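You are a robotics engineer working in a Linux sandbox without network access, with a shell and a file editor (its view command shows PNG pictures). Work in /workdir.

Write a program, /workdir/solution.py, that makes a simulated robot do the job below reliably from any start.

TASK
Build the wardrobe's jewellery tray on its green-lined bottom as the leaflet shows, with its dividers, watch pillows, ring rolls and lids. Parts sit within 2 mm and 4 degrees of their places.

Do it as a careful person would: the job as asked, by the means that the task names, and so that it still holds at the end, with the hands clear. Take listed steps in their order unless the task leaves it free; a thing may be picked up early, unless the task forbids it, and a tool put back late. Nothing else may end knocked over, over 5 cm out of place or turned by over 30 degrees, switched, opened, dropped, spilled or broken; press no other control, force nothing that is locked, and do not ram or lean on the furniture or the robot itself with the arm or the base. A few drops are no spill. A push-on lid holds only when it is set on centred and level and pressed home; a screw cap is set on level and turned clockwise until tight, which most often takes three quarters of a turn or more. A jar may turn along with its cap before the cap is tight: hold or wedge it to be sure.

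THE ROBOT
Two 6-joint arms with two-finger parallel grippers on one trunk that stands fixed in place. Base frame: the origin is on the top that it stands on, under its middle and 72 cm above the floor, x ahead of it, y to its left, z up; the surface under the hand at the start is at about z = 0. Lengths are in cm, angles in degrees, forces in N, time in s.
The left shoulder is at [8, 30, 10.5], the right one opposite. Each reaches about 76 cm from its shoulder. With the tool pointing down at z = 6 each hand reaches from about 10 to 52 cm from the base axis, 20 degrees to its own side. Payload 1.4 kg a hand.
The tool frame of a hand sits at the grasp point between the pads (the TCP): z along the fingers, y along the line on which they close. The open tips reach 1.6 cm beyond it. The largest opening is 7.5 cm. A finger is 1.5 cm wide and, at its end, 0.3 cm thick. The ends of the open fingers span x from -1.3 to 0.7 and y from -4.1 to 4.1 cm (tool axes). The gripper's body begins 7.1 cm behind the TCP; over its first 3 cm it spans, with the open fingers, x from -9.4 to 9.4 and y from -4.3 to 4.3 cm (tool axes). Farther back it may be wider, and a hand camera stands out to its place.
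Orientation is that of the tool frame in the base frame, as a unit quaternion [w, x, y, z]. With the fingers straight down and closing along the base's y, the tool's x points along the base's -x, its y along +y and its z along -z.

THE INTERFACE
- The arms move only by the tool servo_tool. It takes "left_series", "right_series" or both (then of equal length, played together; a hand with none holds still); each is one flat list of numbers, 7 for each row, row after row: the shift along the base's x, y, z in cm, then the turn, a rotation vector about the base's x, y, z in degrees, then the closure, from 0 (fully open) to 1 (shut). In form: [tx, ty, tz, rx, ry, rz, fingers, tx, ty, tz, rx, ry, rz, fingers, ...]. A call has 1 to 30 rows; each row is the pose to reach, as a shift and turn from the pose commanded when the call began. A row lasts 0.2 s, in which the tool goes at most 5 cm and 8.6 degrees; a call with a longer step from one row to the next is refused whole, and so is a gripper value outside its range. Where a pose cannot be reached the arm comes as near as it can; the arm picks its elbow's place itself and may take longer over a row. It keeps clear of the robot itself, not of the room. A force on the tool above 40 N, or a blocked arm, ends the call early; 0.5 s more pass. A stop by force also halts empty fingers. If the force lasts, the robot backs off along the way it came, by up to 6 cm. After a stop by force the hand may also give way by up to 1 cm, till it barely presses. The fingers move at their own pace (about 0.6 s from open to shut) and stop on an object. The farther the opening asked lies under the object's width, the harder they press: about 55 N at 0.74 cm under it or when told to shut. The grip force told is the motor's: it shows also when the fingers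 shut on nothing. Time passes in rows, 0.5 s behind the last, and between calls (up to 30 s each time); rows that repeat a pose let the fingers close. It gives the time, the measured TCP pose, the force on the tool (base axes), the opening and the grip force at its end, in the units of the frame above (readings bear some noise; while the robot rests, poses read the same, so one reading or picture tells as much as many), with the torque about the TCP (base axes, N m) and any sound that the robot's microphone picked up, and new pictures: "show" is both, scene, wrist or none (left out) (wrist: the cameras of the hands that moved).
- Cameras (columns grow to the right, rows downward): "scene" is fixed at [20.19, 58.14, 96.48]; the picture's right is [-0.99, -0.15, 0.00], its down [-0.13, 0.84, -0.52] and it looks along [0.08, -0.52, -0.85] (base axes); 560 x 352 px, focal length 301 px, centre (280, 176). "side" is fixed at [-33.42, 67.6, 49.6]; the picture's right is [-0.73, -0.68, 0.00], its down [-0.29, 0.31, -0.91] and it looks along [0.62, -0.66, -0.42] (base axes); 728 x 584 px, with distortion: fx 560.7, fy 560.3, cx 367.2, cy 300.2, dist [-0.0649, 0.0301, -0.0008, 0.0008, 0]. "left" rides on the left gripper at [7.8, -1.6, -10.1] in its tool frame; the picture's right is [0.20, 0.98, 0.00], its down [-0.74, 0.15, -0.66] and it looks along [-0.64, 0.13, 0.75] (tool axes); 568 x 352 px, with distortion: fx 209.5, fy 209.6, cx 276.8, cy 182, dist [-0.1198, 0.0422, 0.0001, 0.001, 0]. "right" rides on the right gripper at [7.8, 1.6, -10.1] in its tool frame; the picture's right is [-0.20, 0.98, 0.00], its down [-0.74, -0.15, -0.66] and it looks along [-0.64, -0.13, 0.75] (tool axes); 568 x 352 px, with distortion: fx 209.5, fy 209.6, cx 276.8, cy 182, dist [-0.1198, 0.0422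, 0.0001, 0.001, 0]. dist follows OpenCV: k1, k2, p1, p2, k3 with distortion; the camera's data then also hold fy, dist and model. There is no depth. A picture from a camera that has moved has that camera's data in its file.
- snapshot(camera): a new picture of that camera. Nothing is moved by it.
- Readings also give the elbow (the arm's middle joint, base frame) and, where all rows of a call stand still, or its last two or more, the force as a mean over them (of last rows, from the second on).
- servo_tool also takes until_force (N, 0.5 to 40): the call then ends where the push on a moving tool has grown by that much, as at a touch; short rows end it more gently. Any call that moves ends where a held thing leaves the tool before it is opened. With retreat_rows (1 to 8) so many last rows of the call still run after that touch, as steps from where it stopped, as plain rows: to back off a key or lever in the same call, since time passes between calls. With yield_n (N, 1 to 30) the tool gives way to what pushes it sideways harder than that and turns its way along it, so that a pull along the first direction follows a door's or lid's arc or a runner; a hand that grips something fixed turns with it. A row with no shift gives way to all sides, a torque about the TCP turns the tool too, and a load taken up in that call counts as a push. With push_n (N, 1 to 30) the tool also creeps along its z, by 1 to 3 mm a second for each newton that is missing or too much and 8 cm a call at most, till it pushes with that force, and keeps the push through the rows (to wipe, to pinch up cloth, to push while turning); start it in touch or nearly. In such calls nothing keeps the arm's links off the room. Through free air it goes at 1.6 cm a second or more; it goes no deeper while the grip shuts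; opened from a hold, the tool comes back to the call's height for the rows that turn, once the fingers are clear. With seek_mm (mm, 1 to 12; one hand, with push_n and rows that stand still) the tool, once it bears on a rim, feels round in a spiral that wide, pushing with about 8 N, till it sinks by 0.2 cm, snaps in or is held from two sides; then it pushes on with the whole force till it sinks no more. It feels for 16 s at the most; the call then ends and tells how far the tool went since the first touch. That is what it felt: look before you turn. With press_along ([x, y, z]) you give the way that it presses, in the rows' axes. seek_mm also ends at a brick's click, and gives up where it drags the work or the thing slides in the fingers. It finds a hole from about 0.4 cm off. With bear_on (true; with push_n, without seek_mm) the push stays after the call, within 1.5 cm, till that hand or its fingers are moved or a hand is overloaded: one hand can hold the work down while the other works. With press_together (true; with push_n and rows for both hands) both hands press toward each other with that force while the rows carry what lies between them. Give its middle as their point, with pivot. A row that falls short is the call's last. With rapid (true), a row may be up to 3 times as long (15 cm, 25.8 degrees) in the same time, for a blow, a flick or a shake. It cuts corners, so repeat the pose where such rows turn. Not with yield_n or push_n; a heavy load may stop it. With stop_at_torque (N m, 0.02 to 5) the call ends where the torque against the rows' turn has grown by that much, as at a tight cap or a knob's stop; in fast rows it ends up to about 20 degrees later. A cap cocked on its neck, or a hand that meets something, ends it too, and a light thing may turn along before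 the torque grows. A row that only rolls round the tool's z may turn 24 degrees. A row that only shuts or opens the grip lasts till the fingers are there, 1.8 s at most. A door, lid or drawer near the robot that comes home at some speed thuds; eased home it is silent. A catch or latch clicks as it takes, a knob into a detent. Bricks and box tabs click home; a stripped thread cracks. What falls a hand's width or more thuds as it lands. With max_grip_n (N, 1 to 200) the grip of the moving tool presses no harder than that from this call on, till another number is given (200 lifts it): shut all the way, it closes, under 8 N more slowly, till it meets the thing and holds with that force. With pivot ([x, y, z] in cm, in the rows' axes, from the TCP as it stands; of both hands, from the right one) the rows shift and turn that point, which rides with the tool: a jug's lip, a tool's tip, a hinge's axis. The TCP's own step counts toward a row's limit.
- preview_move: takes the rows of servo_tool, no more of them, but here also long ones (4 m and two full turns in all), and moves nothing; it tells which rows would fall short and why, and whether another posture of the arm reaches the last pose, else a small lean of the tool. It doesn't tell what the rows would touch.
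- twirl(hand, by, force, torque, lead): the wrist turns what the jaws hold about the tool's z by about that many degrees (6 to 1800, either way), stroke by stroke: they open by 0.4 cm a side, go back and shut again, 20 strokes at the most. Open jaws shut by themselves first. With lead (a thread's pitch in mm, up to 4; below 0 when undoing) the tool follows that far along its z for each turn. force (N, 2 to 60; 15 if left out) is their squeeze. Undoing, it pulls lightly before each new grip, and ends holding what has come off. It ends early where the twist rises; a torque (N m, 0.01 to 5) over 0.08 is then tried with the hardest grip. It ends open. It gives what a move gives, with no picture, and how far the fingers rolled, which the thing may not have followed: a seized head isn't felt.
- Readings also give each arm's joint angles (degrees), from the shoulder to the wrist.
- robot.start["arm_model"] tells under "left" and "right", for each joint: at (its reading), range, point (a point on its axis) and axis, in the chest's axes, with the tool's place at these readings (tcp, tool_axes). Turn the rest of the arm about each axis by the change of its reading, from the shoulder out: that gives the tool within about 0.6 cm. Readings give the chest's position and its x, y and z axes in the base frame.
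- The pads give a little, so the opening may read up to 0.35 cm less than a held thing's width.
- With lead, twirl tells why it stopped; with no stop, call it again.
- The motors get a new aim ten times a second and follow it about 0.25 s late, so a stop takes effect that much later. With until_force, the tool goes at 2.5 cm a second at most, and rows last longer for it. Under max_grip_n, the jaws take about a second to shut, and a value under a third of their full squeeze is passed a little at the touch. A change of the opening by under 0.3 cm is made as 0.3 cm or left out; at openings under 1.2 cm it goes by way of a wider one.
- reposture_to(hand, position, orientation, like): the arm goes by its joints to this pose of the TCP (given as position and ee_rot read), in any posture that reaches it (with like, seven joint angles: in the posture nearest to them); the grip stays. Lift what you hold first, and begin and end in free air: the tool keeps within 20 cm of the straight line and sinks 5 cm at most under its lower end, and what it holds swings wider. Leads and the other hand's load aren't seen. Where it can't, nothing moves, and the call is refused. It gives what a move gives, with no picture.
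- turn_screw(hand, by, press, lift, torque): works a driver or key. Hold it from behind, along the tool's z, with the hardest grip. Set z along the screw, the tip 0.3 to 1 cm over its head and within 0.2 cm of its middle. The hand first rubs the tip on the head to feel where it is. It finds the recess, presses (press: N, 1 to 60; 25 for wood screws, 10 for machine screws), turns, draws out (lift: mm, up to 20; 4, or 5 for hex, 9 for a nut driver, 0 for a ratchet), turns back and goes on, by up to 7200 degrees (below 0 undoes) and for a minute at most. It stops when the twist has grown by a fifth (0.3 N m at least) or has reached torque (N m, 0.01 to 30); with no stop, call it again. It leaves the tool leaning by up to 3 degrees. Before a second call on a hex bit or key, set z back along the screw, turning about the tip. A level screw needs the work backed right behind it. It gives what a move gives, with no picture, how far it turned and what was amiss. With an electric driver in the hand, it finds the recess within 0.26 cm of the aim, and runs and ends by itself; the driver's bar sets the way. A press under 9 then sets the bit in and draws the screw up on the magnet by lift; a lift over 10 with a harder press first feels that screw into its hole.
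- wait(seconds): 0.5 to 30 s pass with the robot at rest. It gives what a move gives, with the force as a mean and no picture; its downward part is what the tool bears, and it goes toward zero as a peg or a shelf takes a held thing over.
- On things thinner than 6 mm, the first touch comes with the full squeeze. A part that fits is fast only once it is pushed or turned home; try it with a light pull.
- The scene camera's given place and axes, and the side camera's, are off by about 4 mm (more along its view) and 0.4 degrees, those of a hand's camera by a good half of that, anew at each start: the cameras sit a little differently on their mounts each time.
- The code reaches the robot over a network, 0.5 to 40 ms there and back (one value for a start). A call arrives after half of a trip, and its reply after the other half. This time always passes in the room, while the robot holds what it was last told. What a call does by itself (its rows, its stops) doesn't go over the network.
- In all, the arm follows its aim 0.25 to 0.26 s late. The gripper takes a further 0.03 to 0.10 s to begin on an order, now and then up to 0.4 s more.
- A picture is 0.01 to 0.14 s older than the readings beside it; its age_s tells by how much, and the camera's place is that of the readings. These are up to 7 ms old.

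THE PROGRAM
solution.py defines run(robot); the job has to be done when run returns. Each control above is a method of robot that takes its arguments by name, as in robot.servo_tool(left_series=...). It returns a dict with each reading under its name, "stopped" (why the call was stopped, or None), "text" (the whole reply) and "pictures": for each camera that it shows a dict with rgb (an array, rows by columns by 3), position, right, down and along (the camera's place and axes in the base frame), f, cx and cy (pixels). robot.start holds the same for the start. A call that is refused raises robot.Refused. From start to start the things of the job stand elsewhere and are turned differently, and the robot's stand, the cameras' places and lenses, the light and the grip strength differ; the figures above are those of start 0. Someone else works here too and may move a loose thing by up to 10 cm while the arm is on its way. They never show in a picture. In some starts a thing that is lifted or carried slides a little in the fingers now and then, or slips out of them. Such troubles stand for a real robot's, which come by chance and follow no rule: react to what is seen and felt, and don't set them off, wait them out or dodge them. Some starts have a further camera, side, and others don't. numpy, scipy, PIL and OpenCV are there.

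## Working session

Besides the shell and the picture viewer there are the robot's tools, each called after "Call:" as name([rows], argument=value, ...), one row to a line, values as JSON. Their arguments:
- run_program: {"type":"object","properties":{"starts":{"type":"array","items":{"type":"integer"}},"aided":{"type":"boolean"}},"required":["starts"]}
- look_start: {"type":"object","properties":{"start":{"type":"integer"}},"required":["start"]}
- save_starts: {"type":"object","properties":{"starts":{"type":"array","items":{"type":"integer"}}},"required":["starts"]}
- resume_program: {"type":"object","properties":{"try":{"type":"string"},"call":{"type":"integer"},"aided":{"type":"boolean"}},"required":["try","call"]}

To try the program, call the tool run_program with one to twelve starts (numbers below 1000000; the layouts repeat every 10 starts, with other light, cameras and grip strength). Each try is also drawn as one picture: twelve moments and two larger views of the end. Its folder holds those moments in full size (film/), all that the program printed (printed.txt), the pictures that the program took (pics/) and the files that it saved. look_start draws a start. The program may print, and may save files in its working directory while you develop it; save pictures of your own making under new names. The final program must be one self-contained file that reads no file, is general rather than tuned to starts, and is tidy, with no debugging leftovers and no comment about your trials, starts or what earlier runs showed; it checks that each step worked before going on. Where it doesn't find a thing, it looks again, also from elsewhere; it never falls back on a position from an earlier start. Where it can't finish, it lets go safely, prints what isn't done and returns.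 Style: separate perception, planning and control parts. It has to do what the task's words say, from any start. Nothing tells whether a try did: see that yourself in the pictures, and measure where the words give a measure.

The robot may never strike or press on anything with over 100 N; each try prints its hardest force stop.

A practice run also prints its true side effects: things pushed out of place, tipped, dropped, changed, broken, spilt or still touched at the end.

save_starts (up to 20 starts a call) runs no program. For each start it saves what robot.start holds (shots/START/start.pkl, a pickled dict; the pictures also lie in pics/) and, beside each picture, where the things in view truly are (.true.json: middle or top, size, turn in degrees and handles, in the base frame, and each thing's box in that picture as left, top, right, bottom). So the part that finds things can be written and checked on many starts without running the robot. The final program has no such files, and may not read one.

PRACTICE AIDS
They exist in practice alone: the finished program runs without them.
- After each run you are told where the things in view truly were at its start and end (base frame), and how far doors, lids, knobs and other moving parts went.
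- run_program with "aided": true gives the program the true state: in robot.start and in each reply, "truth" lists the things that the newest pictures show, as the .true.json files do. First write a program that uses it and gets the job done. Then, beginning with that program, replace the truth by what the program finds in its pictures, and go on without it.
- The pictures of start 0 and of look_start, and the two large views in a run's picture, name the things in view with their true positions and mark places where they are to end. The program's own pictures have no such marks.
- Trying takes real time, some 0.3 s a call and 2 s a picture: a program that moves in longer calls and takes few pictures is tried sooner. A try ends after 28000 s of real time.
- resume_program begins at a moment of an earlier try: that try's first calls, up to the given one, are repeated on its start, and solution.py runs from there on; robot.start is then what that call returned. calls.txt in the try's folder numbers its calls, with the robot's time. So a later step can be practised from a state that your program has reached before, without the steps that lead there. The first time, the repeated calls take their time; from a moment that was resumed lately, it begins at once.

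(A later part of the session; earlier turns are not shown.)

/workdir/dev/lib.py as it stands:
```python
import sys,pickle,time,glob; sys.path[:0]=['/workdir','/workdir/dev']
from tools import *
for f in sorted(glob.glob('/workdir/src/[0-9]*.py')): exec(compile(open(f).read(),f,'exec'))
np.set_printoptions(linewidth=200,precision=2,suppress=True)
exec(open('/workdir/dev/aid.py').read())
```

```bash
cd /workdir; cat src/65_fitting.py; cat src/70_job.py
```

```text
# ======================================================================================
# Control: leading a held part into its seat
# ======================================================================================

# The boards whose grooves take the ends of a board.
MATES = {SHORT_WALL: LONG_WALL, LONG_DIVIDER: SHORT_WALL, SHORT_DIVIDER: LONG_WALL}


def sway(count, radius):
    """Circles, as complex numbers, of ten rows each; they swell at first and die away at last."""
    rows = np.arange(count)
    return radius * np.interp(rows, (0, 5, count - 8, count - 1), (0, 1, 1, 0)) \
        * np.exp(.2j * np.pi * rows)


class Fitting:
    """What fitting a board and fitting a block have in common."""

    def __init__(self, arm, seat):
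        self.arm, self.seat, self.tracker = arm, seat, arm.tracker
        self.body, self.entry = arm.load, ENTRY[arm.load.kind]

    def arrive(self, T):
        """Carries the part over the tray and makes sure that the tray is still there."""
        tray = self.tracker.tray
        self.arm.travel_over(T, (2, 1))
        self.tracker.unsettle(tray, .1)
        if joint_support(self.arm.check_hold(), tray).share < .45:
            self.tracker.unsettle(tray, 1)
            raise Trouble('the tray is not where it was')

    def hover(self, tool, times):
        for _ in range(times):
            self.arm.settle_at(tool())
            self.arm.check_hold(.01)

    def see_outcome(self):
        """Looks how a push has left the part and the tray."""
        self.tracker.unsettle(self.tracker.tray, .04)
        self.arm.check_hold(.03)

    def push(self, poses):
        self.arm.lead(poses)
        self.see_outcome()

    def repeat(self, attempt, times):
        """Makes ever bolder attempts until one works."""
        if not any(attempt(boldness) for boldness in range(times)):
            raise Trouble(f'the {self.body.kind} does not go in')

    def height(self):
        return rise(self.body.kind, self.body.pose, self.tracker.tray.pose @ self.seat)

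    def finish(self, home=True):
        """Lets the part go. It is expected to lie in its seat then, or else to stand high in it."""
        arm, tray = self.arm, self.tracker.tray
        arm.relax()
        height = 0 if home else self.height()
        spread = np.array([.06, .06, .04 + height / 2] + [6 / self.body.shape.size[X]] * 3)
        arm.let_go(tray, 1)
        self.tracker.put(self.body, shift(z=height) @ self.seat,
                         spread * (1 + (self.body.kind in CUSHIONS)), tray)
        arm.withdraw(4)


class BoardFitting(Fitting):
    """Starts the end of a board that the camera sees, then the other, and pushes it home. An
    end that meets the rim of its groove or the top of its pin is swayed until it sinks."""

    def __init__(self, arm, seat):
        super().__init__(arm, seat)
        self.on_pins = self.body.kind == LONG_WALL
        self.near = np.sign(self.body.value[X, X])
        self.half = PINS[-1, X] if self.on_pins else self.body.shape.size[X] / 2
        self.slope, self.short = (.8, 0) if self.on_pins else (1.4, -.15)

    def target(self):
        """The seat in the base frame, moved to where the grooves for it have come to be."""
        seat = self.seat
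        mates = [b for b in self.tracker.all(MATES.get(self.body.kind)) if b.place is not None]
        if mates:
            ends = apply(seat, grid((-self.half, self.half), (0,), (self.entry,)))
            mates = [min(mates, key=lambda b: norm(b.place[:3, 3] - end)) for end in ends]
            a, b = (apply(mate.value @ inv(mate.place), end) for mate, end in zip(mates, ends))
            seat = flat(*(a + b)[:2] / 2, seat[Z, 3], np.degrees(np.arctan2(*(b - a)[1::-1])))
        return self.tracker.tray.pose @ seat

    def tool(self, depths, along=0, across=(0, 0)):
        """The tool's pose at which the near and the far end are so deep in, and so far aside."""
        tilt, yaw = (np.degrees(np.arcsin(self.near * (a - b) / 2 / self.half))
                     for a, b in (depths, across))
        part = shift(self.near * (self.half + along), across[0], self.entry - depths[0]) \
            @ turn(Z, yaw) @ turn(Y, tilt) @ shift(-self.near * self.half)
        return self.target() @ part @ inv(self.body.value)

    def dipped(self, depth, aside=0j):
        """The tool's pose with the near end at a depth, and the far end held higher."""
        return self.tool((depth, depth - self.slope), self.short + self.on_pins * aside.real,
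                         (aside.imag, aside.imag))

    def ends(self):
        """Where the near and the far end are, in the seat's frame."""
        return apply(inv(self.target()) @ self.body.pose,
                     grid((self.near * self.half, -self.near * self.half), (0,), (0,)))

    def depths(self):
        """How deep the near and the far end are in; one that is beside its pin is not in."""
        ends = self.ends()
        return np.where(self.on_pins & (np.abs(ends[:, Y]) > .5), 0, self.entry - ends[:, Z])

    def near_end_is_in(self):
        return self.depths()[0] > (.35 if self.on_pins else .65)

    def feel_for_pin(self, boldness):
        """Rubs the near end over the top of its pin, ever farther from the middle. Friction holds
        it back, so each round makes up for how far it lagged in the last."""
        self.arm.lead([self.dipped(*row) for row in zip(np.linspace(-.7, .3, 14), sway(14, .1))])
        aim, circle = 0j, np.r_[.15 * np.exp(.25j * np.pi * np.arange(8)), 0]
        for count in range(9):
            x, y, _ = self.ends()[0]
            goal = (count > 1) * (.06 + .03 * count + .05 * boldness) * np.exp(2.4j * count)
            aim += goal - complex(self.near * x - self.half, y)
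            aim /= max(1, abs(aim) / .8)
            self.arm.lead([self.dipped(min(.9, .5 + .2 * count), aim + s) for s in circle])
            if self.near_end_is_in():
                break
        self.see_outcome()

    def feel_for_groove(self, boldness):
        count = 29 if boldness == 0 else 56
        depths = np.interp(np.linspace(0, 1, count), (0, .1, .8, 1), (-.7, -.2, .7, 1.4))
        aside = sway(count, .1 + .16 * (boldness % 3))
        self.push([self.dipped(*row) for row in zip(depths, aside)])

    def start_near_end(self, boldness):
        self.hover(lambda: self.dipped(-.7), 2)
        (self.feel_for_pin if self.on_pins else self.feel_for_groove)(boldness)
        return self.near_end_is_in()

    def start_far_end(self, boldness):
        """In grooves the near end is kept against the back of its own, for the far end to clear."""
        if not self.near_end_is_in():
            self.repeat(self.start_near_end, 5)
        depths = np.interp(np.linspace(0, 1, 56), (0, .1, .7, 1),
                           (-.6, -.3, .8, 1.3 if self.on_pins else 1.9))
        aside = sway(56, .22 + .2 * boldness)
        along = np.interp(depths, (-.6, -.3, .6, 1), (self.short, *[.3 + .1 * boldness] * 2, 0)) \
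            + np.interp(depths, (.6, 1), (0, .7)) * aside.real
        self.push([self.tool((max(d, .8 if self.on_pins else 1), d), a * (not self.on_pins), (0, s))
                   for d, a, s in zip(depths, along, aside.imag)])
        if not self.on_pins and np.subtract(*self.depths()) > .35:
            self.note_far_end_on_rim()
        return self.depths().min() > (.4 if self.on_pins else 1.2)

    def note_far_end_on_rim(self):
        """A far end that lags lies on the rim, and has swung the board in the pads, which the
        camera hardly shows."""
        self.tracker.unsettle(self.body, 1, slide=.05)
        self.tracker.constrain(self.body, self.tracker.tray, [(-self.near * self.half, 0, 0)], Z,
                               WALL_TOP, .15)

    def push_home(self, boldness):
        """The board is home at its full depth, or near that once it goes no deeper."""
        before, beyond = self.depths().min(), self.entry + .8 + .5 * boldness
        depths = np.r_[np.linspace(before - .2, beyond, 12 + int(3 * self.entry)), [beyond] * 4]
        self.push([self.tool((d, d), s.real, (s.imag, s.imag))
                   for d, s in zip(depths, sway(len(depths), .08 + .15 * boldness))])
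        after = self.depths().min()
        return after > self.entry - (.45 if boldness and after < before + .08 else .15)

    def run(self):
        """Tells whether the board went home. One that sticks is let go, since drawing it back
        would lift the boards that it is wedged in."""
        self.arrive(self.dipped(-1.3))
        self.repeat(self.start_far_end, 4)
        home = False
        try:
            home = any(self.push_home(boldness) for boldness in range(3))
        finally:
            self.finish(home)
        return home


class BlockFitting(Fitting):
    """Lowers a cushion or a lid into its cell."""

    def tool(self, height, x=0, y=0):
        return self.tracker.tray.pose @ self.seat @ shift(x, y, height) @ inv(self.body.value)

    def outward(self):
        """Which way along its y the seat lies from the tray's middle."""
        return np.sign(self.seat[:2, 3] @ self.seat[:2, Y])

    def lower_cushion(self, boldness):
        """A cushion goes down until the fingers reach the dividers, and slides the rest. A roll
        ends against its divider, away from the other roll."""
        release, count = RELEASE[self.body.kind], 59 + 30 * (boldness > 0)
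        heights = np.interp(np.linspace(0, 1, count), (0, .06, .8, .96),
                            (self.entry + .5, self.entry - .1, release,
                             release - .9 - .8 * boldness))
        aside = sway(count, .22 + .14 * boldness)
        if self.body.kind == ROLL:
            aside += 1j * self.outward() * np.interp(range(count), (count - 12, count - 4),
                                                     (0, .15))
        self.push([self.tool(*row) for row in zip(heights, aside.real, aside.imag)])
        return self.height() < release + .5 + .15 * boldness

    def lower_lid(self, boldness):
        """A lid passes the wall's top with room, then goes down along the wall."""
        heights = np.interp(np.linspace(0, 1, 56), (0, .15, .3, .85, 1),
                            (self.entry + .5, 1.1, .85, -.2, -.6))
        across = self.outward() * np.interp(heights, (.9, 1.1), (.2 + .1 * boldness, -.25))
        along = sway(56, .15 + .17 * boldness).real
        self.push([self.tool(*row) for row in zip(heights, along, across)])
        return self.height() < .35

    def lower(self, boldness):
        self.hover(lambda: self.tool(self.entry + .5), 2)
        return self.lower_lid(boldness) if self.body.kind == LID else self.lower_cushion(boldness)

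    def run(self):
        """Tells whether the part went home."""
        self.arrive(self.tool(self.entry + 1.3))
        self.repeat(self.lower, 5)
        self.finish()
        return self.body.kind == LID


def press_home(arm, body, seat, grasp):
    """Presses on a part in its seat with the shut fingers, which are set as for a grasp. Tells
    whether they find its top where it belongs."""
    tracker, tool, soft = arm.tracker, seat @ grasp.pose, body.kind in CUSHIONS
    tool[Z, 3] += seat[Z, 3] + body.shape.size[Z] - apply(tool, finger_points(0))[:, Z].min()
    above = shift(z=2.8 if soft else 1.5 + rise(body.kind, body.value, seat)) @ tool

    def height():
        tracker.refit(arm.view(), tracker.tray, (.03, .3))
        return (inv(tracker.tray.pose) @ arm.hand.pose - tool)[Z, 3]

    arm.opening = 0
    arm.travel_over(tracker.tray.pose @ above, (2, 1))
    for _ in range(2 - soft):
        height()
        arm.settle_at(tracker.tray.pose @ above)
    height()
    tracker.put(body, seat, [.03] * 3 + [.3] * 3, tracker.tray)
    for beyond in (1.2, 2.2, 3.2):
        arm.ease_to(tracker.tray.pose @ shift(z=-beyond) @ tool, .3, 4, touching=True)
        if (found := height()) < (.35 if soft else .2):
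            break
    arm.ease_to(tracker.tray.pose @ shift(z=3) @ tool)
    return -.7 < found < (.7 if soft else .35)


# ======================================================================================
# Control: looking around
# ======================================================================================

# Points on the robot's left whose surroundings, with those on its right, cover the arms' reach.
LOOKOUTS = np.array([(14, 54, 0), (40, 42, 0), (42, 12, 0), (14, 12, 0)], float)


class Scout:
    """Moves the cameras about for the finder."""

    def __init__(self, robot, planner, arms):
        self.robot, self.planner, self.arms = robot, planner, arms
        self.tracker, self.finder = planner.tracker, Finder(planner.tracker)
        self.first_views = [self.tracker.view(*item) for item in robot.start['pictures'].items()]
        self.visited, self.surveyed = [], False

    def fixed_views(self):
        for arm in self.arms.values():
            arm.park()
        return [snapshot(self.robot, self.tracker, camera)
                for camera in self.tracker.cameras if camera not in SIDES]

    def look(self, side, target, radius, lowest, unlike):
        self.arms[other_side(side)].park()
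        self.arms[side].travel(self.planner.viewpoint(side, target, radius, lowest, unlike))
        return self.arms[side].view()

    def tour(self, targets, radius, lowest):
        """A view of each point, by the nearer hand and from where it has not lately looked."""
        views = []
        for target in targets:
            views.append(self.look(SIDES[int(target[Y] < 0)], target, radius, lowest, self.visited))
            self.visited = self.visited[-11:] + [views[-1].pose[:3, 3]]
        return views

    def tour_of_table(self):
        targets = np.vstack([LOOKOUTS, LOOKOUTS * (1, -1, 1)])
        on_table = cell_values(ndimage.binary_dilation(self.finder.table, iterations=20), targets)
        return self.tour(targets[on_table], 12, 18)

    def survey(self):
        """Finds everything for the first time."""
        for arm in self.arms.values():
            arm.travel(np.r_[arm.hand.joints[0], RAISED[1:]])
        views = self.first_views + self.fixed_views()
        self.finder.glance(views)
        views += self.tour_of_table()
        self.finder.first_look(views)
        self.finder.take_stock(views, [AT_REST])
        self.finder.glance(views)
        if self.tracker.lost(*KIT, *HOLDERS):
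            self.finder.take_stock(views[-8:] + self.tour_of_table(), [AT_REST])
        self.surveyed = True

    def search(self, point):
        """Finds out what has changed around a point, and looks elsewhere for what is gone."""
        views, target = [], point.clip((10, -70, 0), (60, 70, 0))
        for more in (lambda: self.tour([target] * 3, 11, 14) + self.fixed_views(),
                     self.tour_of_table):
            views += more()
            self.finder.sift(views, .5)
            if self.tracker.lost(*KIT, *HOLDERS):
                self.finder.take_stock(views, [AT_REST, TUMBLED])
            if not self.tracker.lost(*KIT):
                break


# ======================================================================================
# Control: the job
# ======================================================================================

MOST_STEPS, MOST_TROUBLES = 120, 25


class Builder:
    """Does, step by step, whatever brings the tray nearer to being done."""

    def __init__(self, robot):
        self.robot, self.tracker = robot, Tracker(robot.start)
        self.planner = Planner(self.tracker)
        self.arms = {side: Arm(robot, self.planner, side) for side in SIDES}
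        self.scout = Scout(robot, self.planner, self.arms)
        self.finder = self.scout.finder
        self.focus, self.home = self.tracker.tray, set()
        self.troubles, self.setbacks, self.upset = 0, 0, False

    def jobs(self):
        """The kinds and places that are still empty, in the leaflet's order."""
        return [(kind, place) for kind, places in PLACES.items() for place in places
                if not any(body.place is not None and norm((body.place - place)[:3, 3]) < .1
                           for body in self.tracker.all(kind))]

    def route(self, kind):
        places = [place for wanted, place in self.jobs() if wanted == kind]
        return Route(self.planner, self.finder.bare_table, kind, places)

    def confirm(self, arm, body, amounts):
        """Makes sure that a part is where it is thought to be. Tells whether it also lies the
        way round that it was thought to."""
        view, upright = arm.view(), is_upright(body.pose)
        if joint_support(self.tracker.refit(view, body, amounts, other_rests(body)), body).poor:
            if not body.parent:
                self.tracker.lose(body)
            raise Trouble(f'the {body.kind} is not where it was')
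        if body.kind in BOARDS and body.parent is not self.tracker.tray:
            return not self.finder.turn_right(body, [view])
        return body.kind not in CUSHIONS or is_upright(body.pose) == upright

    def reach_for(self, arm, body, grasp):
        """Brings the open fingers round a part, unless it proves to lie another way round."""
        arm.opening, self.focus = grasp.opening, body
        before = grasp.pose @ shift(z=-5 if body.is_held else -grasp.depth)
        arm.travel_over(body.pose @ before, () if body.is_held else (5, 3.5, 2, 1))
        if not self.confirm(arm, body, (.05, .4) if body.parent else (.4, 1.2)):
            return False
        for goal, tolerance in ((before, .4), (grasp.pose, .15)):
            for _ in range(3):
                arm.settle_at(body.pose @ goal)
                if not self.confirm(arm, body, (.02, .4)):
                    arm.withdraw(4)
                    return False
                if norm((inv(arm.hand.pose) @ body.pose @ goal)[:2, 3]) < tolerance:
                    break
        return True

    def has_room(self, side, body, grasp):
        """Whether a hand can come down on a part and lift it. Near the robot's own feet only
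        the robot can tell."""
        arm, tool = self.arms[side], body.pose @ grasp.pose
        before = tool @ shift(z=-grasp.depth)
        inward = min(((base - tool[:3, 3])[:2] for base in self.tracker.bases), key=norm)
        q, margin = self.planner.reach(side, shift(*.7 * inward / norm(inward)) @ np.array(
            [shift(z=5) @ before, before, tool, shift(z=3.5) @ tool, shift(z=7) @ tool]))
        q = q[margin > 0]
        if not len(q) or self.planner.gaps(side, q, grasp.opening)[:, 3].min() > 2:
            return True
        self.arms[other_side(side)].park()
        arm.travel(np.r_[np.clip(q[0, 0], -75, 75), RAISED[1:]])
        return arm.would_pass(q, grasp.opening)

    def take(self, side, body, grasp):
        arm = self.arms[side]
        self.arms[other_side(side)].park()
        if self.reach_for(arm, body, grasp):
            arm.close_on(body, grasp)
            arm.take_over(body)
            arm.lift()
            arm.check_hold()

    def take_one_of(self, route, bodies, choices=()):
        """Takes a part by the first choice that works, or in any way, or makes room to take it."""
        for choice in itertools.chain(choices, route.makeshifts(bodies, 2 * self.setbacks)):
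            if self.has_room(*choice):
                return self.take(*choice)
        shove = plan_shove(route, self.finder.table, [body for body in bodies if not in_slot(body)])
        if not shove:
            raise Trouble(f'no {route.kind} is within reach')
        return self.shove(*shove)

    def shove(self, side, body, grasp, step):
        """Pushes a part along with the shut fingers; it then has to be found anew."""
        arm = self.arms[side]
        self.arms[other_side(side)].park()
        arm.opening, self.focus = 0, body
        arm.travel_over(body.pose @ grasp.pose, (7, 6, 5, 3.5))
        self.confirm(arm, body, (.4, 1.2))
        arm.settle_at(body.pose @ grasp.pose)
        arm.ease_to(pose(step) @ arm.aim(), .4, 3, touching=True)
        arm.ease_to(pose(-step / norm(step)) @ arm.hand.pose)
        arm.lift()
        body.value = pose(step) @ body.value
        self.tracker.lose(body)
        self.upset = True

    def stand(self, arm, spot):
        """Sets a held part down on the table, even if it is unclear just how it is held."""
        body = arm.load
        arm.travel_over(spot @ inv(body.value), (5, 3.5, 2.2))
        arm.see_hold(.07)
        arm.settle_at(shift(z=.8) @ spot @ inv(body.value))
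        arm.see_hold(.02)
        arm.ease_to(shift(z=-.4) @ spot @ inv(body.value), .3, 4, touching=True)
        arm.let_go(None, arm.grasp.opening - arm.grasp.width)
        feet = apply(inv(spot), spot[:3, 3] * (1, 1, 0) + grid((-2, 2), (-2, 2), (0,)))
        self.tracker.constrain(body, None, feet, Z, 0, .1)
        arm.withdraw(arm.grasp.depth + 1)
        self.confirm(arm, body, (.1, .5))

    def hand_over(self, giver, offer, grasp):
        body, taker = giver.load, self.arms[other_side(giver.side)]
        giver.travel_over(offer @ inv(body.value), ())
        giver.settle_at(giver.aim())
        giver.check_hold()
        if self.reach_for(taker, body, grasp):
            taker.close_on(body, grasp)
            taker.take_over(body)
            giver.grip(giver.grasp.opening)
            giver.withdraw(5)
            taker.check_hold()

    def put_aside(self, arm):
        """Sets a held part down wherever there is room."""
        spot = self.route(arm.load.kind).any_spot(arm.side, arm.load, arm.hold(), arm.taken_from)
        self.stand(arm, arm.taken_from if spot is None else spot)

    def fit(self, arm, seat):
        body = arm.load
        self.home.discard(body)
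        if (BoardFitting if body.kind in BOARDS else BlockFitting)(arm, seat).run():
            self.home.add(body)
            self.inspect(arm, body)
        self.setbacks = 0

    def inspect(self, arm, body):
        """Looks from another side whether a part, and all the others, sit in their places."""
        tracker = self.tracker
        view = self.scout.look(arm.side, (body.middle + tracker.tray.middle) / 2, 7, 12,
                               [tracker.cameras[arm.side].pose[:3, 3]])
        tracker.unsettle(tracker.tray, .05)
        for part, seen in tracker.refit(view, body, (0, .3, .8)).items():
            if part.parent is tracker.tray and part.kind not in CUSHIONS:
                seat = tracker.seat_of(part)
                if seat is None or seen.expected * (.5 - seen.share) > 4 \
                        or part is body and seen.expected > 15 and seen.poor:
                    tracker.unsettle(part, .3)
                    raise Trouble(f'a {part.kind} does not sit in its place')
                if rise(part.kind, part.value, seat) > .3:
                    self.home.discard(part)

    def press(self, body):
        """Presses a part home, by the arm that is at hand if it can."""
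        route = Route(self.planner, None, body.kind, [body.place])
        options = [(grasp.cost + 3 * arm.is_parked(), side, grasp)
                   for side, arm in self.arms.items() for grasp in route.fitting[side][:1]]
        self.home.add(body)
        if options:
            _, side, grasp = min(options, key=lambda option: option[0])
            self.arms[other_side(side)].park()
            self.focus = body
            if not press_home(self.arms[side], body, next(route.fittings(side, [grasp]))[1], grasp):
                self.tracker.lose(body)
                raise Trouble(f'a {body.kind} does not lie in its place')
            if body.kind not in CUSHIONS:
                self.inspect(self.arms[side], body)

    def advance(self, arm, kind):
        """Brings a held part one step nearer to its place, or sets it down to take it anew."""
        body = arm.load
        self.arms[other_side(arm.side)].park()
        step = body.kind == kind and arm.setbacks < 2 \
            and self.route(kind).next_step(arm.side, body, arm.hold())
        if not step:
            self.setbacks += 1
            self.put_aside(arm)
        elif step.action == STAND:
            self.stand(arm, step.pose)
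        elif step.action == PASS:
            self.hand_over(arm, step.pose, step.grasp)
        else:
            self.fit(arm, step.pose)

    def bring_tray_nearer(self):
        """Pulls the tray to where the arms reach its empty places, or first takes a part that
        lies in the way of that."""
        tray, loose = self.tracker.tray, [body for body in self.tracker.resting
                                          if body.kind in PLACES and not body.parent]
        pulls = (plan_pull(self.planner, self.finder.table, jobs, movable)
                 for movable in ([], loose) for jobs in (self.jobs(), self.jobs()[:1]))
        pull = next(filter(None, pulls), None)
        if not pull:
            raise Trouble('the tray is out of reach')
        if pull.in_way:
            self.finder.reserve(tray.shape, pose(pull.step) @ tray.pose)
            self.take_one_of(self.route(pull.in_way[0].kind), pull.in_way[:1])
        else:
            self.pull_tray(pull.side, pull.wall, pull.grasp, pull.step)

    def pull_tray(self, side, wall, grasp, step):
        arm, tray = self.arms[side], self.tracker.tray
        self.arms[other_side(side)].park()
        self.reach_for(arm, wall, grasp)
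        arm.close_on(wall, grasp)
        self.home.discard(wall)
        start, origin, way, drawn = arm.aim(), tray.middle, step / norm(step), 0
        try:
            while drawn < norm(step) + 5 \
                    and (rest := norm(step) - (tray.middle - origin) @ way) > .4:
                before, drawn = arm.hand.pose, drawn + np.clip(rest, 1, 3)
                arm.ease_to(pose(drawn * way) @ start, .3, 3, touching=True)
                tray.value = shift(*(arm.hand.pose - before)[:2, 3]) @ tray.value
                self.confirm(arm, tray, (.3, 1))
        finally:
            arm.relax()
            arm.grip(arm.hand.opening + 1.5)
        arm.withdraw(4)
        self.confirm(arm, tray, (.1, .5))

    def recover(self):
        """Gets the hands clear and finds out how things lie now."""
        point = self.focus.middle
        for arm in sorted(self.arms.values(), key=lambda arm: arm.load is not None):
            arm.setbacks += 1
            arm.get_clear()
        self.tracker.unsettle(self.tracker.tray, .3)
        self.scout.search(point)
        self.upset = False

    def unpressed(self):
        """The parts that lie in their seats but are not known to be home."""
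        seated = [body for body in self.tracker.bodies if body.place is not None]
        self.home &= set(seated)
        return [body for body in seated if body not in self.home]

    def strays(self):
        """The loose parts that lie in or on the tray."""
        tray = self.tracker.tray
        return [body for body in self.tracker.resting if body.kind in PLACES and not body.parent
                and (np.abs(apply(inv(tray.pose), body.middle)) < tray.shape.size / 2)[:2].all()]

    def step(self):
        loaded = [arm for arm in self.arms.values() if arm.load]
        if self.unpressed() and not loaded:
            return self.press(self.unpressed()[0])
        kind, tray, strays = self.jobs()[0][0], self.tracker.tray, self.strays()
        loose = [body for body in self.tracker.all(kind) if body.place is None]
        if not tray.known or not (loaded or loose):
            self.focus = self.tracker.lost(kind)[0] if tray.known else tray
            raise Trouble(f'a {self.focus.kind} is missing')
        route, whim = self.route(kind), 2 * self.setbacks
        if loaded:
            self.advance(loaded[0], kind)
        elif route.is_open():
            first = [body for body in loose if body in strays]
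            self.take_one_of(route, loose, itertools.chain(route.choices(first, whim),
                                                           route.choices(loose, whim)))
        elif strays:
            self.take_one_of(self.route(strays[0].kind), strays[:1])
        else:
            self.bring_tray_nearer()

    def build(self):
        for _ in range(MOST_STEPS):
            try:
                if not self.scout.surveyed:
                    self.scout.survey()
                if self.upset:
                    self.recover()
                self.tracker.note_places()
                if not self.jobs() and not self.unpressed():
                    return
                self.step()
            except Exception as trouble:
                print(f'Trouble: {trouble}.')
                self.troubles += 1
                self.setbacks += 1
                self.upset = True
                if self.troubles > MOST_TROUBLES:
                    return

    def clear_away(self):
        """Leaves the hands empty and out of the way."""
        for arm in self.arms.values():
            for action in (lambda: self.upset and arm.get_clear(),
                           lambda: arm.load and self.put_aside(arm), arm.park):
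                try:
                    action()
                except Exception as trouble:
                    print(f'Trouble: {trouble}.')


def run(robot):
    builder = Builder(robot)
    builder.build()
    builder.clear_away()
    undone = [kind for kind, _ in builder.jobs()]
    print(f'Not in place: {", ".join(undone)}.' if undone else 'The tray is built.')
```

```bash
cd /workdir; cat src/30_pictures.py; ls dev; cat build.py
```

```text
# ======================================================================================
# Perception: pictures
# ======================================================================================

# Colours as shares of the bare table's: brightness L, warmth R - B and tint R + B - 2 G. Each
# row: material; mean and spread of L; for warmth and for tint, value at L = 0, slope and spread.
COLOURS = (
    (TABLE, .9, .25, .03, -.02, .05, 0, 0, .016),
    (WALNUT, .41, .2, .222, .05, .055, -.012, .127, .022),
    (WALNUT, .09, .05, .02, 1.6, .035, -.01, -.1, .022),        # in the shade
    (GREEN, .5, .13, -.036, 0, .035, -.09, -.25, .04),
    (GREEN, .13, .13, .05, -.05, .045, -.11, -.15, .035),       # in the shade
    (PINE, .7, .3, .28, .183, .06, -.071, .015, .025),
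    (PINE, 1.15, .13, -.04, .42, .06, -.045, 0, .025),          # in the light
    (RED, .39, .16, .255, .353, .07, .325, .434, .08),
    (RED, .12, .06, .06, 1.7, .05, .12, 1.3, .06),              # in the shade
    (CREAM, .96, .3, .105, .157, .032, -.032, -.005, .016),
    (BRASS, .6, .35, .377, .359, .08, -.053, -.204, .04),
    (UNKNOWN, .18, .13, .035, 0, .035, 0, .02, .018),           # mostly the gripper's black
)

# What each material may be taken for, as pine is for cream where the light falls on it.
LOOKS = np.eye(UNKNOWN + 1, dtype=np.float32)
LOOKS[[BRASS, CREAM], PINE] = LOOKS[PINE, BRASS] = 1


def material_odds(light, warmth, tint):
    odds = np.zeros(light.shape + (UNKNOWN + 1,), np.float32)
    for material, l0, ls, w0, w1, ws, t0, t1, ts in COLOURS:
        misfit = ((light - l0) / ls) ** 2 + ((warmth - w0 - w1 * light) / ws) ** 2 \
            + ((tint - t0 - t1 * light) / ts) ** 2
        odds[..., material] += np.exp(-.5 * misfit) / (ls * ws * ts)
    return (odds / (odds.sum(2, keepdims=True) + 5)).astype(np.float16)


def sample(image, uv):
    """The image's channels at pixel positions of shape (rows, columns, 2)."""
    parts = [cv2.remap(np.ascontiguousarray(image[..., i:i + 4], np.float32), uv.astype(np.float32),
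                       None, cv2.INTER_LINEAR, borderMode=cv2.BORDER_REPLICATE)
             for i in range(0, image.shape[2], 4)]
    return np.dstack(parts)


def camera_pose(picture):
    u, _, v = np.linalg.svd(np.array([picture['right'], picture['down'], picture['along']]).T)
    return pose(picture['position'], u @ v)


class View:
    """A picture with its lens, its pose and, for each pixel, the odds of each material."""

    def __init__(self, picture, whites):
        self.rgb = picture['rgb']
        self.size = np.array(self.rgb.shape[1::-1])
        self.pose = camera_pose(picture)
        self.focal = np.array([picture['f'], picture.get('fy', picture['f'])], float)
        self.centre = np.array([picture['cx'], picture['cy']]) - .5
        self.distortion = np.array(picture.get('dist', np.zeros(5)), float)
        smooth = cv2.GaussianBlur(self.rgb.astype(np.float32), (0, 0), .6)
        red, green, blue = cv2.split(smooth / self.table_colour(smooth, whites))
        light, warmth = (red + green + blue) / 3, red - blue
        self.light, self.warmth = light.astype(np.float16), warmth.astype(np.float16)
        self.materials = material_odds(light, warmth, red + blue - 2 * green)

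    def table_colour(self, image, whites):
        """The bare table's colour: the bluest common grey where the table should be. Its hue
        is pooled with that in the camera's earlier pictures, to which it is added."""
        uv, depth = self.project(grid(np.arange(3, 55, 1.), np.arange(-55, 55, 1.), (0,)))
        u, v = uv[self.inside(uv) & (depth > 1)].astype(int).T
        seen = image[v, u]
        hue = seen / (seen.mean(1, keepdims=True) + 1)
        grey = (seen.mean(1) > 100) & (np.abs(hue - 1) < .11).all(1)
        if grey.sum() > 60:
            warmth = hue[grey, 0] - hue[grey, 2]
            whites.append(np.median(seen[grey][warmth < np.percentile(warmth, 20) + .04], 0))
        known = np.array(whites or [(180, 180, 180)], np.float32)
        return np.median(known / known.mean(1, keepdims=True), 0) * known[-1].mean()

    def project(self, points):
        local = (points - self.pose[:3, 3]) @ self.pose[:3, :3]
        x, y = np.moveaxis(np.clip(local[..., :2] / np.maximum(local[..., 2:], 1e-3), -3, 3), -1, 0)
        k1, k2, p1, p2, k3 = self.distortion
        r = x * x + y * y
        gain = 1 + r * (k1 + r * (k2 + r * k3))
        bent = np.stack([x * gain + 2 * p1 * x * y + p2 * (r + 2 * x * x),
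                         y * gain + 2 * p2 * x * y + p1 * (r + 2 * y * y)], -1)
        return bent * self.focal + self.centre, local[..., 2]

    def rays(self, uv):
        """The rays through pixels, each as long as one unit of depth."""
        lens = np.array([[self.focal[0], 0, self.centre[0]], [0, self.focal[1], self.centre[1]],
                         [0, 0, 1]])
        xy = cv2.undistortPointsIter(np.ascontiguousarray(uv, float).reshape(-1, 1, 2), lens,
                                     self.distortion, None, None, (3, 20, 1e-7)).reshape(-1, 2)
        return np.c_[xy, np.ones(len(xy))] @ self.pose[:3, :3].T

    def slopes(self, edges):
        """How far edge points move across their edges, in pixels, for a cm along each base axis."""
        return np.stack([((self.project(edges.point + d)[0] - edges.uv) * edges.across).sum(1)
                         for d in 1e-3 * np.eye(3)], 1) / 1e-3

    def inside(self, uv, border=1):
        return ((uv > border) & (uv < self.size - 1 - border)).all(-1)

    def pixels(self, stride):
        """The middles of the squares of a grid over the picture."""
        v, u = np.mgrid[:self.size[1]:stride, :self.size[0]:stride]
        return np.dstack([u, v]) + (stride - 1) / 2

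    def hide(self, scene, stride=6):
        """Marks the pixels that the things of a scene cover, and some around them."""
        uv = self.pixels(stride)
        covered = cast(self.pose[:3, 3], self.rays(uv), scene)[2].reshape(uv.shape[:2]) >= 0
        self.clear = ~ndimage.binary_dilation(covered).repeat(stride, 0).repeat(stride, 1)

    def shows(self, points):
        """Whether points are in the picture and not hidden."""
        uv, depth = self.project(points)
        u, v = np.moveaxis(np.clip(uv, 0, self.size - 1).astype(int), -1, 0)
        return self.inside(uv) & (depth > 2) & self.clear[v, u]


# What a camera may see: placed shapes, and balls (x, y, z, radius) that only hide things.
Scene = namedtuple('Scene', 'things balls')


def alone(shape, T):
    return Scene([(shape, T)], np.zeros((0, 4)))


def cast(origin, rays, scene):
    """What rays meet first: depth, index of the thing, material and normal."""
    count = len(rays)
    depth, normal = np.full(count, 1e4), np.zeros((count, 3))
    thing, material = np.full(count, -1), np.full(count, -1)
    for index, (shape, T) in enumerate(scene.things):
        start, local = apply(inv(T), origin), rays @ T[:3, :3] + 1e-9
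        a, b = (shape.low - start) / local, (shape.high - start) / local
        enter, leave = np.minimum(a, b).max(1), np.maximum(a, b).min(1)
        near = np.flatnonzero((enter < leave) & (leave > 0) & (enter < depth))
        for solid in shape.solids if len(near) else ():
            slope = local[near] @ solid.planes[:, :3].T + 1e-12
            reach = -(solid.planes[:, :3] @ start + solid.planes[:, 3]) / slope
            entries = np.where(slope < 0, reach, -1e9)
            enter, leave = entries.max(1), np.where(slope > 0, reach, 1e9).min(1)
            met = (enter < leave) & (enter > 0) & (enter < depth[near])
            hit = near[met]
            depth[hit], thing[hit], material[hit] = enter[met], index, solid.material
            normal[hit] = 0 if solid.smooth else \
                solid.planes[entries[met].argmax(1), :3] @ T[:3, :3].T
    centres, lengths = scene.balls[:, :3] - origin, (rays ** 2).sum(1)[:, None]
    closest = rays @ centres.T / lengths
    within = (centres ** 2).sum(1) - closest ** 2 * lengths < scene.balls[:, 3] ** 2
    hidden = (within & (closest > 0) & (closest < depth[:, None])).any(1)
    depth[hidden], thing[hidden], material[hidden] = 0, -1, UNKNOWN
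    return depth, thing, material, normal


def outline(view, shape, T):
    """Rows of point, step and smoothness along a thing's edges and curved outlines."""
    rows = [np.c_[shape.edges, np.zeros(len(shape.edges))]]
    for solid in shape.solids:
        seen = apply(inv(view.pose) @ T, solid.cloud) if solid.smooth else None
        if seen is not None and seen[:, Z].min() > 1:
            order = cv2.convexHull((seen[:, :2] / seen[:, 2:]).astype(np.float32),
                                   returnPoints=False)[:, 0]
            for a, b in zip(solid.cloud[order], solid.cloud[np.roll(order, -1)]):
                count = max(1, int(norm(b - a) / .3))
                step = (b - a) / count
                rows.append(np.c_[a + np.outer(np.arange(count) + .5, step),
                                  np.tile([*step, 1], (count, 1))])
    return np.vstack(rows)


def expected_edges(view, scene, count):
    """The edge points of the scene's first things that should show in a view."""
    rows = [np.zeros((0, 10))]
    for index, (shape, T) in enumerate(scene.things[:count]):
        edge = outline(view, shape, T)
        points = apply(T, edge[:, :3])
        uv, depth = view.project(points)
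        step = 10 * (view.project(points + .1 * edge[:, 3:6] @ T[:3, :3].T)[0] - uv)
        length = norm(step, axis=1) + 1e-9
        thinned = np.diff(np.floor(np.cumsum(np.minimum(length / 3, 1))), prepend=0) > 0
        keep = (depth > 2) & view.inside(uv, 4) & (length > .2) & thinned
        rows.append(np.c_[np.full(len(uv), index), points, uv, step[:, ::-1] * (-1, 1)
                          / length[:, None], depth, edge[:, 6]][keep])
    rows = np.vstack(rows)
    if not len(rows):
        return None
    owner, uv, across, depth = rows[:, 0].astype(int), rows[:, 4:6], rows[:, 6:8], rows[:, 8]
    probes = uv[:, None] + np.array([-2.2, -.3, .3, 2.2])[:, None] * across[:, None]
    met, thing, material, normal = [a.reshape(len(rows), 4, *a.shape[1:]) for a in
                                    cast(view.pose[:3, 3], view.rays(probes), scene)]
    slack = np.where(rows[:, 9] > 0, 1.2, .15 + .012 * depth)
    own = ((thing == owner[:, None]) & (np.abs(met - depth[:, None]) < slack[:, None]))[:, 1:3]
    alike = (np.diff(material) == 0) & (np.abs(np.diff(normal, axis=1)).sum(2) < .3)
    shows = own.any(1) & (met[:, 1:3].min(1) > depth - slack) & ~alike[:, 1] \
        & (material != UNKNOWN).all(1)
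    lit = (normal[:, ::3, Z] > .7) & (thing[:, ::3] == owner[:, None])
    same = material[:, 0] == material[:, 3]
    worth = np.where(alike[:, 0] & alike[:, 2], 1, .15) * np.where(same & ~lit.any(1), .15, 1) \
        * np.where(rows[:, 3] < .45, .15, 1)
    edges = dict(owner=owner, point=rows[:, 1:4], uv=uv, across=across, depth=depth, worth=worth,
                 material=material[:, ::3], brighter=same * np.diff(lit.astype(int))[:, 0])
    return SimpleNamespace(**{k: v[shows] for k, v in edges.items()}) if shows.any() else None


def edge_scores(view, edges, reach):
    """Looks across each expected edge in steps of half a pixel. Gives for each step how well
    the picture shows this edge there (0 to 1), and the exact offset at which it does."""
    half = int(2 * reach) + 4
    offsets = np.arange(-half, half + 1) / 2
    line = edges.uv[:, None] + offsets[:, None] * edges.across[:, None]
    along = (edges.across[:, ::-1] * (1, -1))[:, None]
    profile = sum(sample(view.rgb, line + d * along) for d in (-1, 0, 1)) / 3
    slope = norm(profile[:, 3:-1] - profile[:, 1:-3] + .7 * (profile[:, 4:] - profile[:, :-4]),
                 axis=2) / 2.4
    a, b, c = slope[:, 1:-3], slope[:, 2:-2], slope[:, 3:-1]
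    odds, rows = sample(view.materials, line) @ LOOKS, np.arange(len(line))
    before, after = (np.where(this[:, None] >= 0, odds[rows, :, this], 1 - odds[rows, :, other])
                     for this, other in (edges.material.T, edges.material.T[::-1]))
    light = profile.sum(2) + 1
    contrast = (light[:, 8:] - light[:, :-8]) / (light[:, 8:] + light[:, :-8])
    score = ((b >= a) & (b > c) & (b > 3.5)) * b / (b + 12) \
        * (.08 + before[:, :-8]) * (.08 + after[:, 8:]) \
        * np.where(contrast * edges.brighter[:, None] < 0, .15, 1)
    peak = np.clip(.25 * (a - c) / np.minimum(a - 2 * b + c, -1e-6), -.5, .5)
    exact = offsets[4:-4] + peak + .39 * contrast       # blur moves edges to their dark side
    return np.minimum(1, score / .3), exact
aid.py
att.py
chk.py
core0.py
cp.py
ed.py
err.py
err2.py
geom.py
hooks.py
last.py
lg.sh
lib.py
mon.sh
moves.py
run_aided.py
run_craft.py
run_few.py
run_full.py
run_jam.py
run_pin.py
run_prev.py
run_prev2.py
run_rim.py
run_survey.py
slips.py
st1.py
sum.sh
t1.py
t10.py
t11.py
t12.py
t13.py
t14.py
t15.py
t16.py
t17.py
t18.py
t19.py
t2.py
t20.py
t21.py
t22.py
t23.py
t24.py
t25.py
t26.py
t27.py
t28.py
t29.py
t3.py
t30.py
t31.py
t32.py
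t4.py
t40.py
t41.py
t42.py
t43.py
t44.py
t5.py
t50.py
t51.py
t52.py
t53.py
t54.py
t55.py
t56.py
t57.py
t6.py
t60.py
t61.py
t62.py
t63.py
t64.py
t65.py
t7.py
t70.py
t71.py
t72.py
t73.py
t74.py
t75.py
t8.py
t9.py
v.py
import sys,glob; sys.path.insert(0,'/workdir')
src=''.join(open(f).read() for f in sorted(glob.glob('/workdir/src/[0-9]*.py')))
if len(sys.argv)>1:
    from tools import truth
    keep=('name','centre','yaw','tilt','foot_top_z')
    src+='\nALLTRUE=%r\n'%{s:[{k:t[k] for k in keep} for t in truth(s)+truth(s+10)] for s in range(10)}
    src+='RESUME=%r\n'%(sys.argv[2] if len(sys.argv)>2 else None)
    src+=open('/workdir/dev/aid.py').read()+open('/workdir/dev/hooks.py').read()+open('/workdir/dev/%s.py'%sys.argv[1]).read()
compile(src,'solution.py','exec'); open('/workdir/solution.py','w').write(src)
```

```bash
cd /workdir; cat dev/lg.sh; cat dev/hooks.py; cat dev/run_full.py; cat dev/cp.py; ls runs/042_start166/cp
```

```text
#!/bin/bash
# lg.sh run from to : log lines between two call numbers, without lead lines
awk -F'[][|]' -v a=$2 -v b=$3 '$2>=a && $2<=b' /workdir/runs/$1*/log.txt | grep -vE "${4:-lead|CHECKPOINT}" | sed 's/^\[\([0-9]*\)|\([0-9]*\)|[0-9]*\] */\1|\2 /; s/ tilt / t/; s/ view left / L /; s/ view right / R /' | cut -c1-${5:-200}

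# ---- development hooks
import pickle, time, os, sys, traceback
np.set_printoptions(linewidth=200,precision=2,suppress=True)
DEV=SimpleNamespace(calls=0,t=0,log=open('log.txt','w',buffering=1),views=0,t0=time.time(),truth=None,rec=[],last=None,builder=None,truths=[],tag='')
def note(*a):
    print('[%d|%d|%.0f]'%(DEV.calls,DEV.views,DEV.t),*[(' '.join('%.2f'%v for v in x.ravel()) if isinstance(x,np.ndarray) else '%.2f'%x if isinstance(x,float) else x) for x in a],file=DEV.log)
class Spy:
    def __init__(s,r): s.r=r; s.start=r.start; s.Refused=r.Refused
    def __getattr__(s,n):
        f=getattr(s.r,n)
        def g(**k):
            DEV.calls+=1; rep=f(**k); DEV.t=rep.get('t',DEV.t)
            if 't' in rep and 'left_position' in rep: DEV.last=rep
            if rep.get('truth'): DEV.truth=rep['truth']; DEV.truths.append((DEV.calls,DEV.tag,k.get('camera'),rep['truth']))
            if rep.get('stopped') or any(w in rep['text'] for w in ('out of reach','thud','sound','heard')): note('REPLY',rep.get('stopped'),'|',*[l[:160] for l in rep['text'].split('\n') if any(w in l for w in ('out of reach','thud','sound','heard'))])
            return rep
        return g
def wrap(cls,name,before=None,after=None):
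    f=getattr(cls,name)
    def g(s,*a,**k):
        if before: before(s,*a,**k)
        r=f(s,*a,**k)
        if after: after(s,r,*a,**k)
        return r
    setattr(cls,name,g)
def truth_error(b):
    c=[(norm(np.array(t['centre'])-b.middle),t) for t in DEV.truth or [] if NAMES.get(t['name'])==b.kind]
    if not c: return '-'
    d,t=min(c,key=lambda x:x[0]); return 'T(%.1f %.1f %.1f tilt %s)'%(*(np.array(t['centre'])-b.middle),t['tilt'])
def viewed(tr,view,camera,picture):
    DEV.views+=1; view.number=DEV.views; view.raw=camera,picture,view.stance
wrap(Tracker,'view',after=viewed)
def save_view(view):
    os.makedirs('v',exist_ok=True); im=np.ascontiguousarray(draw(view,1.5)[...,::-1])
    cv2.putText(im,'%d c%d %s'%(view.number,DEV.calls,view.camera),(30,20),0,.6,(0,255,255),2); cv2.imwrite('v/%03d.jpg'%view.number,im,[1,80])
def observed(tr,sup,view):
    DEV.rec.append(sup); save_view(view)
wrap(Tracker,'observe',after=observed)
def refitting(tr,view,body,amounts,*a): DEV.rec=[]; DEV.was=body.value
def refitted(tr,sup,view,body,amounts,*a):
    d=difference(body.value,DEV.was)
    note('  view',view.camera,short(body.kind),'H' if body.is_held else '',*['%d/%.2f,%d/%.2f'%s[body] for s in DEV.rec],'moved %.2f %.1f'%(norm(d[:3]),norm(d[3:])),truth_error(body),'|',*['%s%.1f'%(short(b.kind),s.share) for b,s in sup.items() if s.expected>12 and b is not body and s.share<.6])
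wrap(Tracker,'refit',refitting,refitted)
class P(pickle.Pickler):
    def persistent_id(s,o):
        if isinstance(o,Spy): return 'robot'
        if isinstance(o,Shape): return next((k for k,v in SHAPES.items() if v is o),None)
        if isinstance(o,type) and globals().get(o.__name__) is o and o.__module__==Tracker.__module__: return 'class:'+o.__name__
class U(pickle.Unpickler):
    def persistent_load(s,k): return DEV.robot if k=='robot' else globals()[k[6:]] if k.startswith('class:') else SHAPES[k]
def dump(name,thing):
    os.makedirs('cp',exist_ok=True)
    with open('cp/%s.pkl'%name,'wb') as f: P(f).dump(thing)
def checkpoint(b):
    dump('%04d'%DEV.calls,(b,DEV.calls,DEV.views)); note('CHECKPOINT %.0fs'%(time.time()-DEV.t0))
def restore(path):
    b,DEV.calls,DEV.views=U(open(path,'rb')).load(); b.scout.surveyed=True; return b
def show_truth(b):
    tray=b.tracker.tray
    for t in DEV.truth or []:
        c=np.array(t['centre']); k=NAMES.get(t['name'])
        if k in KIT and norm(c-tray.middle)<16: note('   true',k,apply(inv(tray.pose),c),'yaw %.1f'%((t['yaw']-heading(tray.pose)+45)%90-45),'tilt',t['tilt'])
def stock(tr): return ['%s%s(%.0f,%.0f,%.1f)%s'%('' if b.known else 'LOST:',short(b.kind),*b.middle,'' if is_upright(b.pose) else '~') for b in tr.stock if b.place is None]
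wrap(Builder,'step',checkpoint)
wrap(Builder,'recover',lambda s:(checkpoint(s),note('RECOVER')),lambda s,r:note('FOUND',*stock(s.tracker)))
wrap(Scout,'survey',after=lambda s,r:(s.first_views.clear(),note('FOUND',*stock(s.tracker))))
wrap(Builder,'clear_away',after=lambda s,r:(s.scout.fixed_views(),placed(s,r,None,None)))
wrap(Builder,'take',lambda s,side,body,g:note('TAKE',body.kind,side,body.middle,g.use,'tilt %d'%np.degrees(np.arccos(-(body.pose@g.pose)[2,2])),'at',g.pose[:3,3]))
wrap(Builder,'stand',lambda s,arm,spot:note('STAND',spot[:3,3],heading(spot)))
wrap(Builder,'hand_over',lambda s,arm,offer,g:note('PASS',offer[:3,3],g.use))
wrap(Builder,'put_aside',lambda s,arm:note('ASIDE',arm.load.kind))
wrap(Builder,'pull_tray',lambda s,*a:note('PULL',s.tracker.tray.middle),lambda s,r,*a:note('PULLED',s.tracker.tray.middle,heading(s.tracker.tray.pose)))
wrap(Arm,'close_on',after=lambda s,r,b,g:note('  gripped',s.hand.opening))
for _n in ('start_near_end','start_far_end','push_home'): wrap(BoardFitting,_n,after=lambda s,r,k,_n=_n:note(' ',_n,k,s.depths(),'ok' if r else 'AGAIN'))
wrap(BlockFitting,'lower',after=lambda s,r,k:note('  lower',k,s.height(),'ok' if r else 'AGAIN'))
wrap(Fitting,'finish',lambda s,*a:note('  RELEASE',s.body.kind,difference(inv(s.tracker.tray.pose)@s.body.pose,s.seat)))
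def placed(s,r,arm,seat):
    note('PLACED',*['%s %.2f %s;'%(short(b.kind),norm(difference(b.value,b.place if b.place is not None else seat)[:3]),seat_error(b)) for b in s.tracker.bodies if b.parent is s.tracker.tray][-14:])
def seat_error(b):
    """true error of the part nearest to b, in the true tray frame"""
    tr=[t for t in DEV.truth or [] if NAMES.get(t['name'])==BOTTOM]; c=[(norm(np.array(t['centre'])-b.middle),i,t) for i,t in enumerate(DEV.truth or []) if NAMES.get(t['name'])==b.kind]
    if not tr or not c: return '?'
    t=min(c)[2]; T=flat(*tr[0]['centre'][:2],tr[0]['centre'][2]-.9,tr[0]['yaw']); p=apply(inv(T),t['centre'])
    e=min((p-apply(P,b.shape.middle) for P in PLACES[b.kind]),key=norm)
    return 'ok' if norm(e)<.22 and t['tilt']<3 else 'E(%.1f %.1f %.1f tilt %s)'%(*e,t['tilt'])
wrap(Builder,'inspect',after=lambda s,r,arm,body:placed(s,r,arm,body.value))
wrap(Builder,'press',lambda s,b:note('PRESS',b.kind),lambda s,r,b:placed(s,r,None,b.value) if b.kind in CUSHIONS else 0)
wrap(Arm,'ease_to',after=lambda s,r,T,*a,**k:note('  press',(inv(s.tracker.tray.pose)@s.hand.pose)[2,3]-FINGERTIP) if s.opening==0 and not s.load and k.get('touching') else 0)
wrap(Trouble,'__init__',lambda s,*a:note('TROUBLE',*a))
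def guarded(cls,name):
    f=getattr(cls,name)
    def g(s,*a):
        try: return f(s,*a)
        except Trouble: raise
        except Exception: note('CRASH',traceback.format_exc()[-1200:]); raise
    setattr(cls,name,g)
guarded(Scout,'survey'); guarded(Builder,'step'); guarded(Builder,'recover')
wrap(Finder,'sift',lambda s,views,least:dump('search%04d_%d'%(DEV.calls,len(views)),(s,[v.raw for v in views],DEV.truth)) if not os.path.exists('cp/search%04d_%d.pkl'%(DEV.calls,len(views))) else 0,lambda s,r,views,least:note('  sift',len(views),*['%s%s%.2f/%d'%('' if b.known else 'LOST:',short(b.kind),b.support.share,b.support.expected) for b in s.tracker.stock if hasattr(b,'support') and (not b.known or b.support.share<.7 and b.support.expected>5)]))
def led(s,r,poses,touching=True):
    if VERBOSE: note('    lead',len(poses),'T' if touching else '','dq',s.hand.joints-s.posture(),'q',*s.hand.joints.round().astype(int),'F',*np.round(DEV.last[s.side+'_wrist_force']).astype(int),'w',s.hand.opening)
wrap(Arm,'lead',after=led)
wrap(BoardFitting,'note_far_end_on_rim',lambda s:note('  RIM',s.depths()))
wrap(Arm,'would_pass',after=lambda s,r,*a:note('  PREVIEW',r))

def tagged(t): DEV.tag=t
wrap(Fitting,'arrive',lambda s,T:tagged('fit '+s.body.kind))
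wrap(Fitting,'finish',after=lambda s,r,*a:tagged('released '+s.body.kind))
wrap(Builder,'press',lambda s,b:tagged('before press '+b.kind),lambda s,r,b:(tagged('pressed '+b.kind),s.arms['right' if s.arms['left'].is_parked() else 'left'].view()))
wrap(Builder,'take',lambda s,side,body,g:tagged('take '+body.kind))
wrap(Builder,'clear_away',lambda s:tagged('end'),lambda s,r:pickle.dump(DEV.truths,open('truths.pkl','wb')))
wrap(Finder,'turn_right',after=lambda s,r,b,v:note('    evidence',short(b.kind),b.evidence-b.evidence[0],'TURNED' if r else ''))
wrap(Builder,'shove',lambda s,side,body,touch,step:note('SHOVE',body.kind,side,body.middle,'by',step))
VERBOSE=True; MOST_TROUBLES=6; MOST_STEPS=70
def run(robot):
    DEV.robot=robot=Spy(robot)
    try:
        if RESUME: b=restore(RESUME); b.troubles=0
        else: b=Builder(robot)
        b.build(); b.clear_away()
        undone=[k for k,_ in b.jobs()]; print('undone',undone,'troubles',b.troubles); note('UNDONE',*undone)
    except Exception: note('CRASH',traceback.format_exc()[-1200:]); print('CRASH')
    note('END %.0fs'%(time.time()-DEV.t0))
exec(open('/workdir/dev/lib.py').read())
class Spy: pass
DEV=SimpleNamespace(robot=None)
class U(pickle.Unpickler):
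    def persistent_load(s,k): return None if k=='robot' else globals()[k[6:]] if k.startswith('class:') else SHAPES[k]
    def find_class(s,m,n): return globals()[n] if n in globals() and not m.startswith(('numpy','types','builtins')) else super().find_class(m,n)
def restore(run,name): return U(open(glob.glob('/workdir/runs/%s*'%run)[0]+'/cp/%s.pkl'%name,'rb')).load()
0021.pkl
0033.pkl
0054.pkl
0063.pkl
0079.pkl
0089.pkl
0106.pkl
0116.pkl
0128.pkl
0147.pkl
0157.pkl
0175.pkl
0185.pkl
0203.pkl
0213.pkl
0234.pkl
0249.pkl
0275.pkl
0289.pkl
0319.pkl
0332.pkl
0349.pkl
0359.pkl
0371.pkl
0383.pkl
0403.pkl
0413.pkl
0421.pkl
0436.pkl
0448.pkl
0462.pkl
0483.pkl
0499.pkl
0526.pkl
0540.pkl
0548.pkl
0559.pkl
search0021_13.pkl
search0249_5.pkl
search0303_5.pkl
search0319_12.pkl
search0383_5.pkl
search0436_5.pkl
search0499_5.pkl
search0540_5.pkl
```

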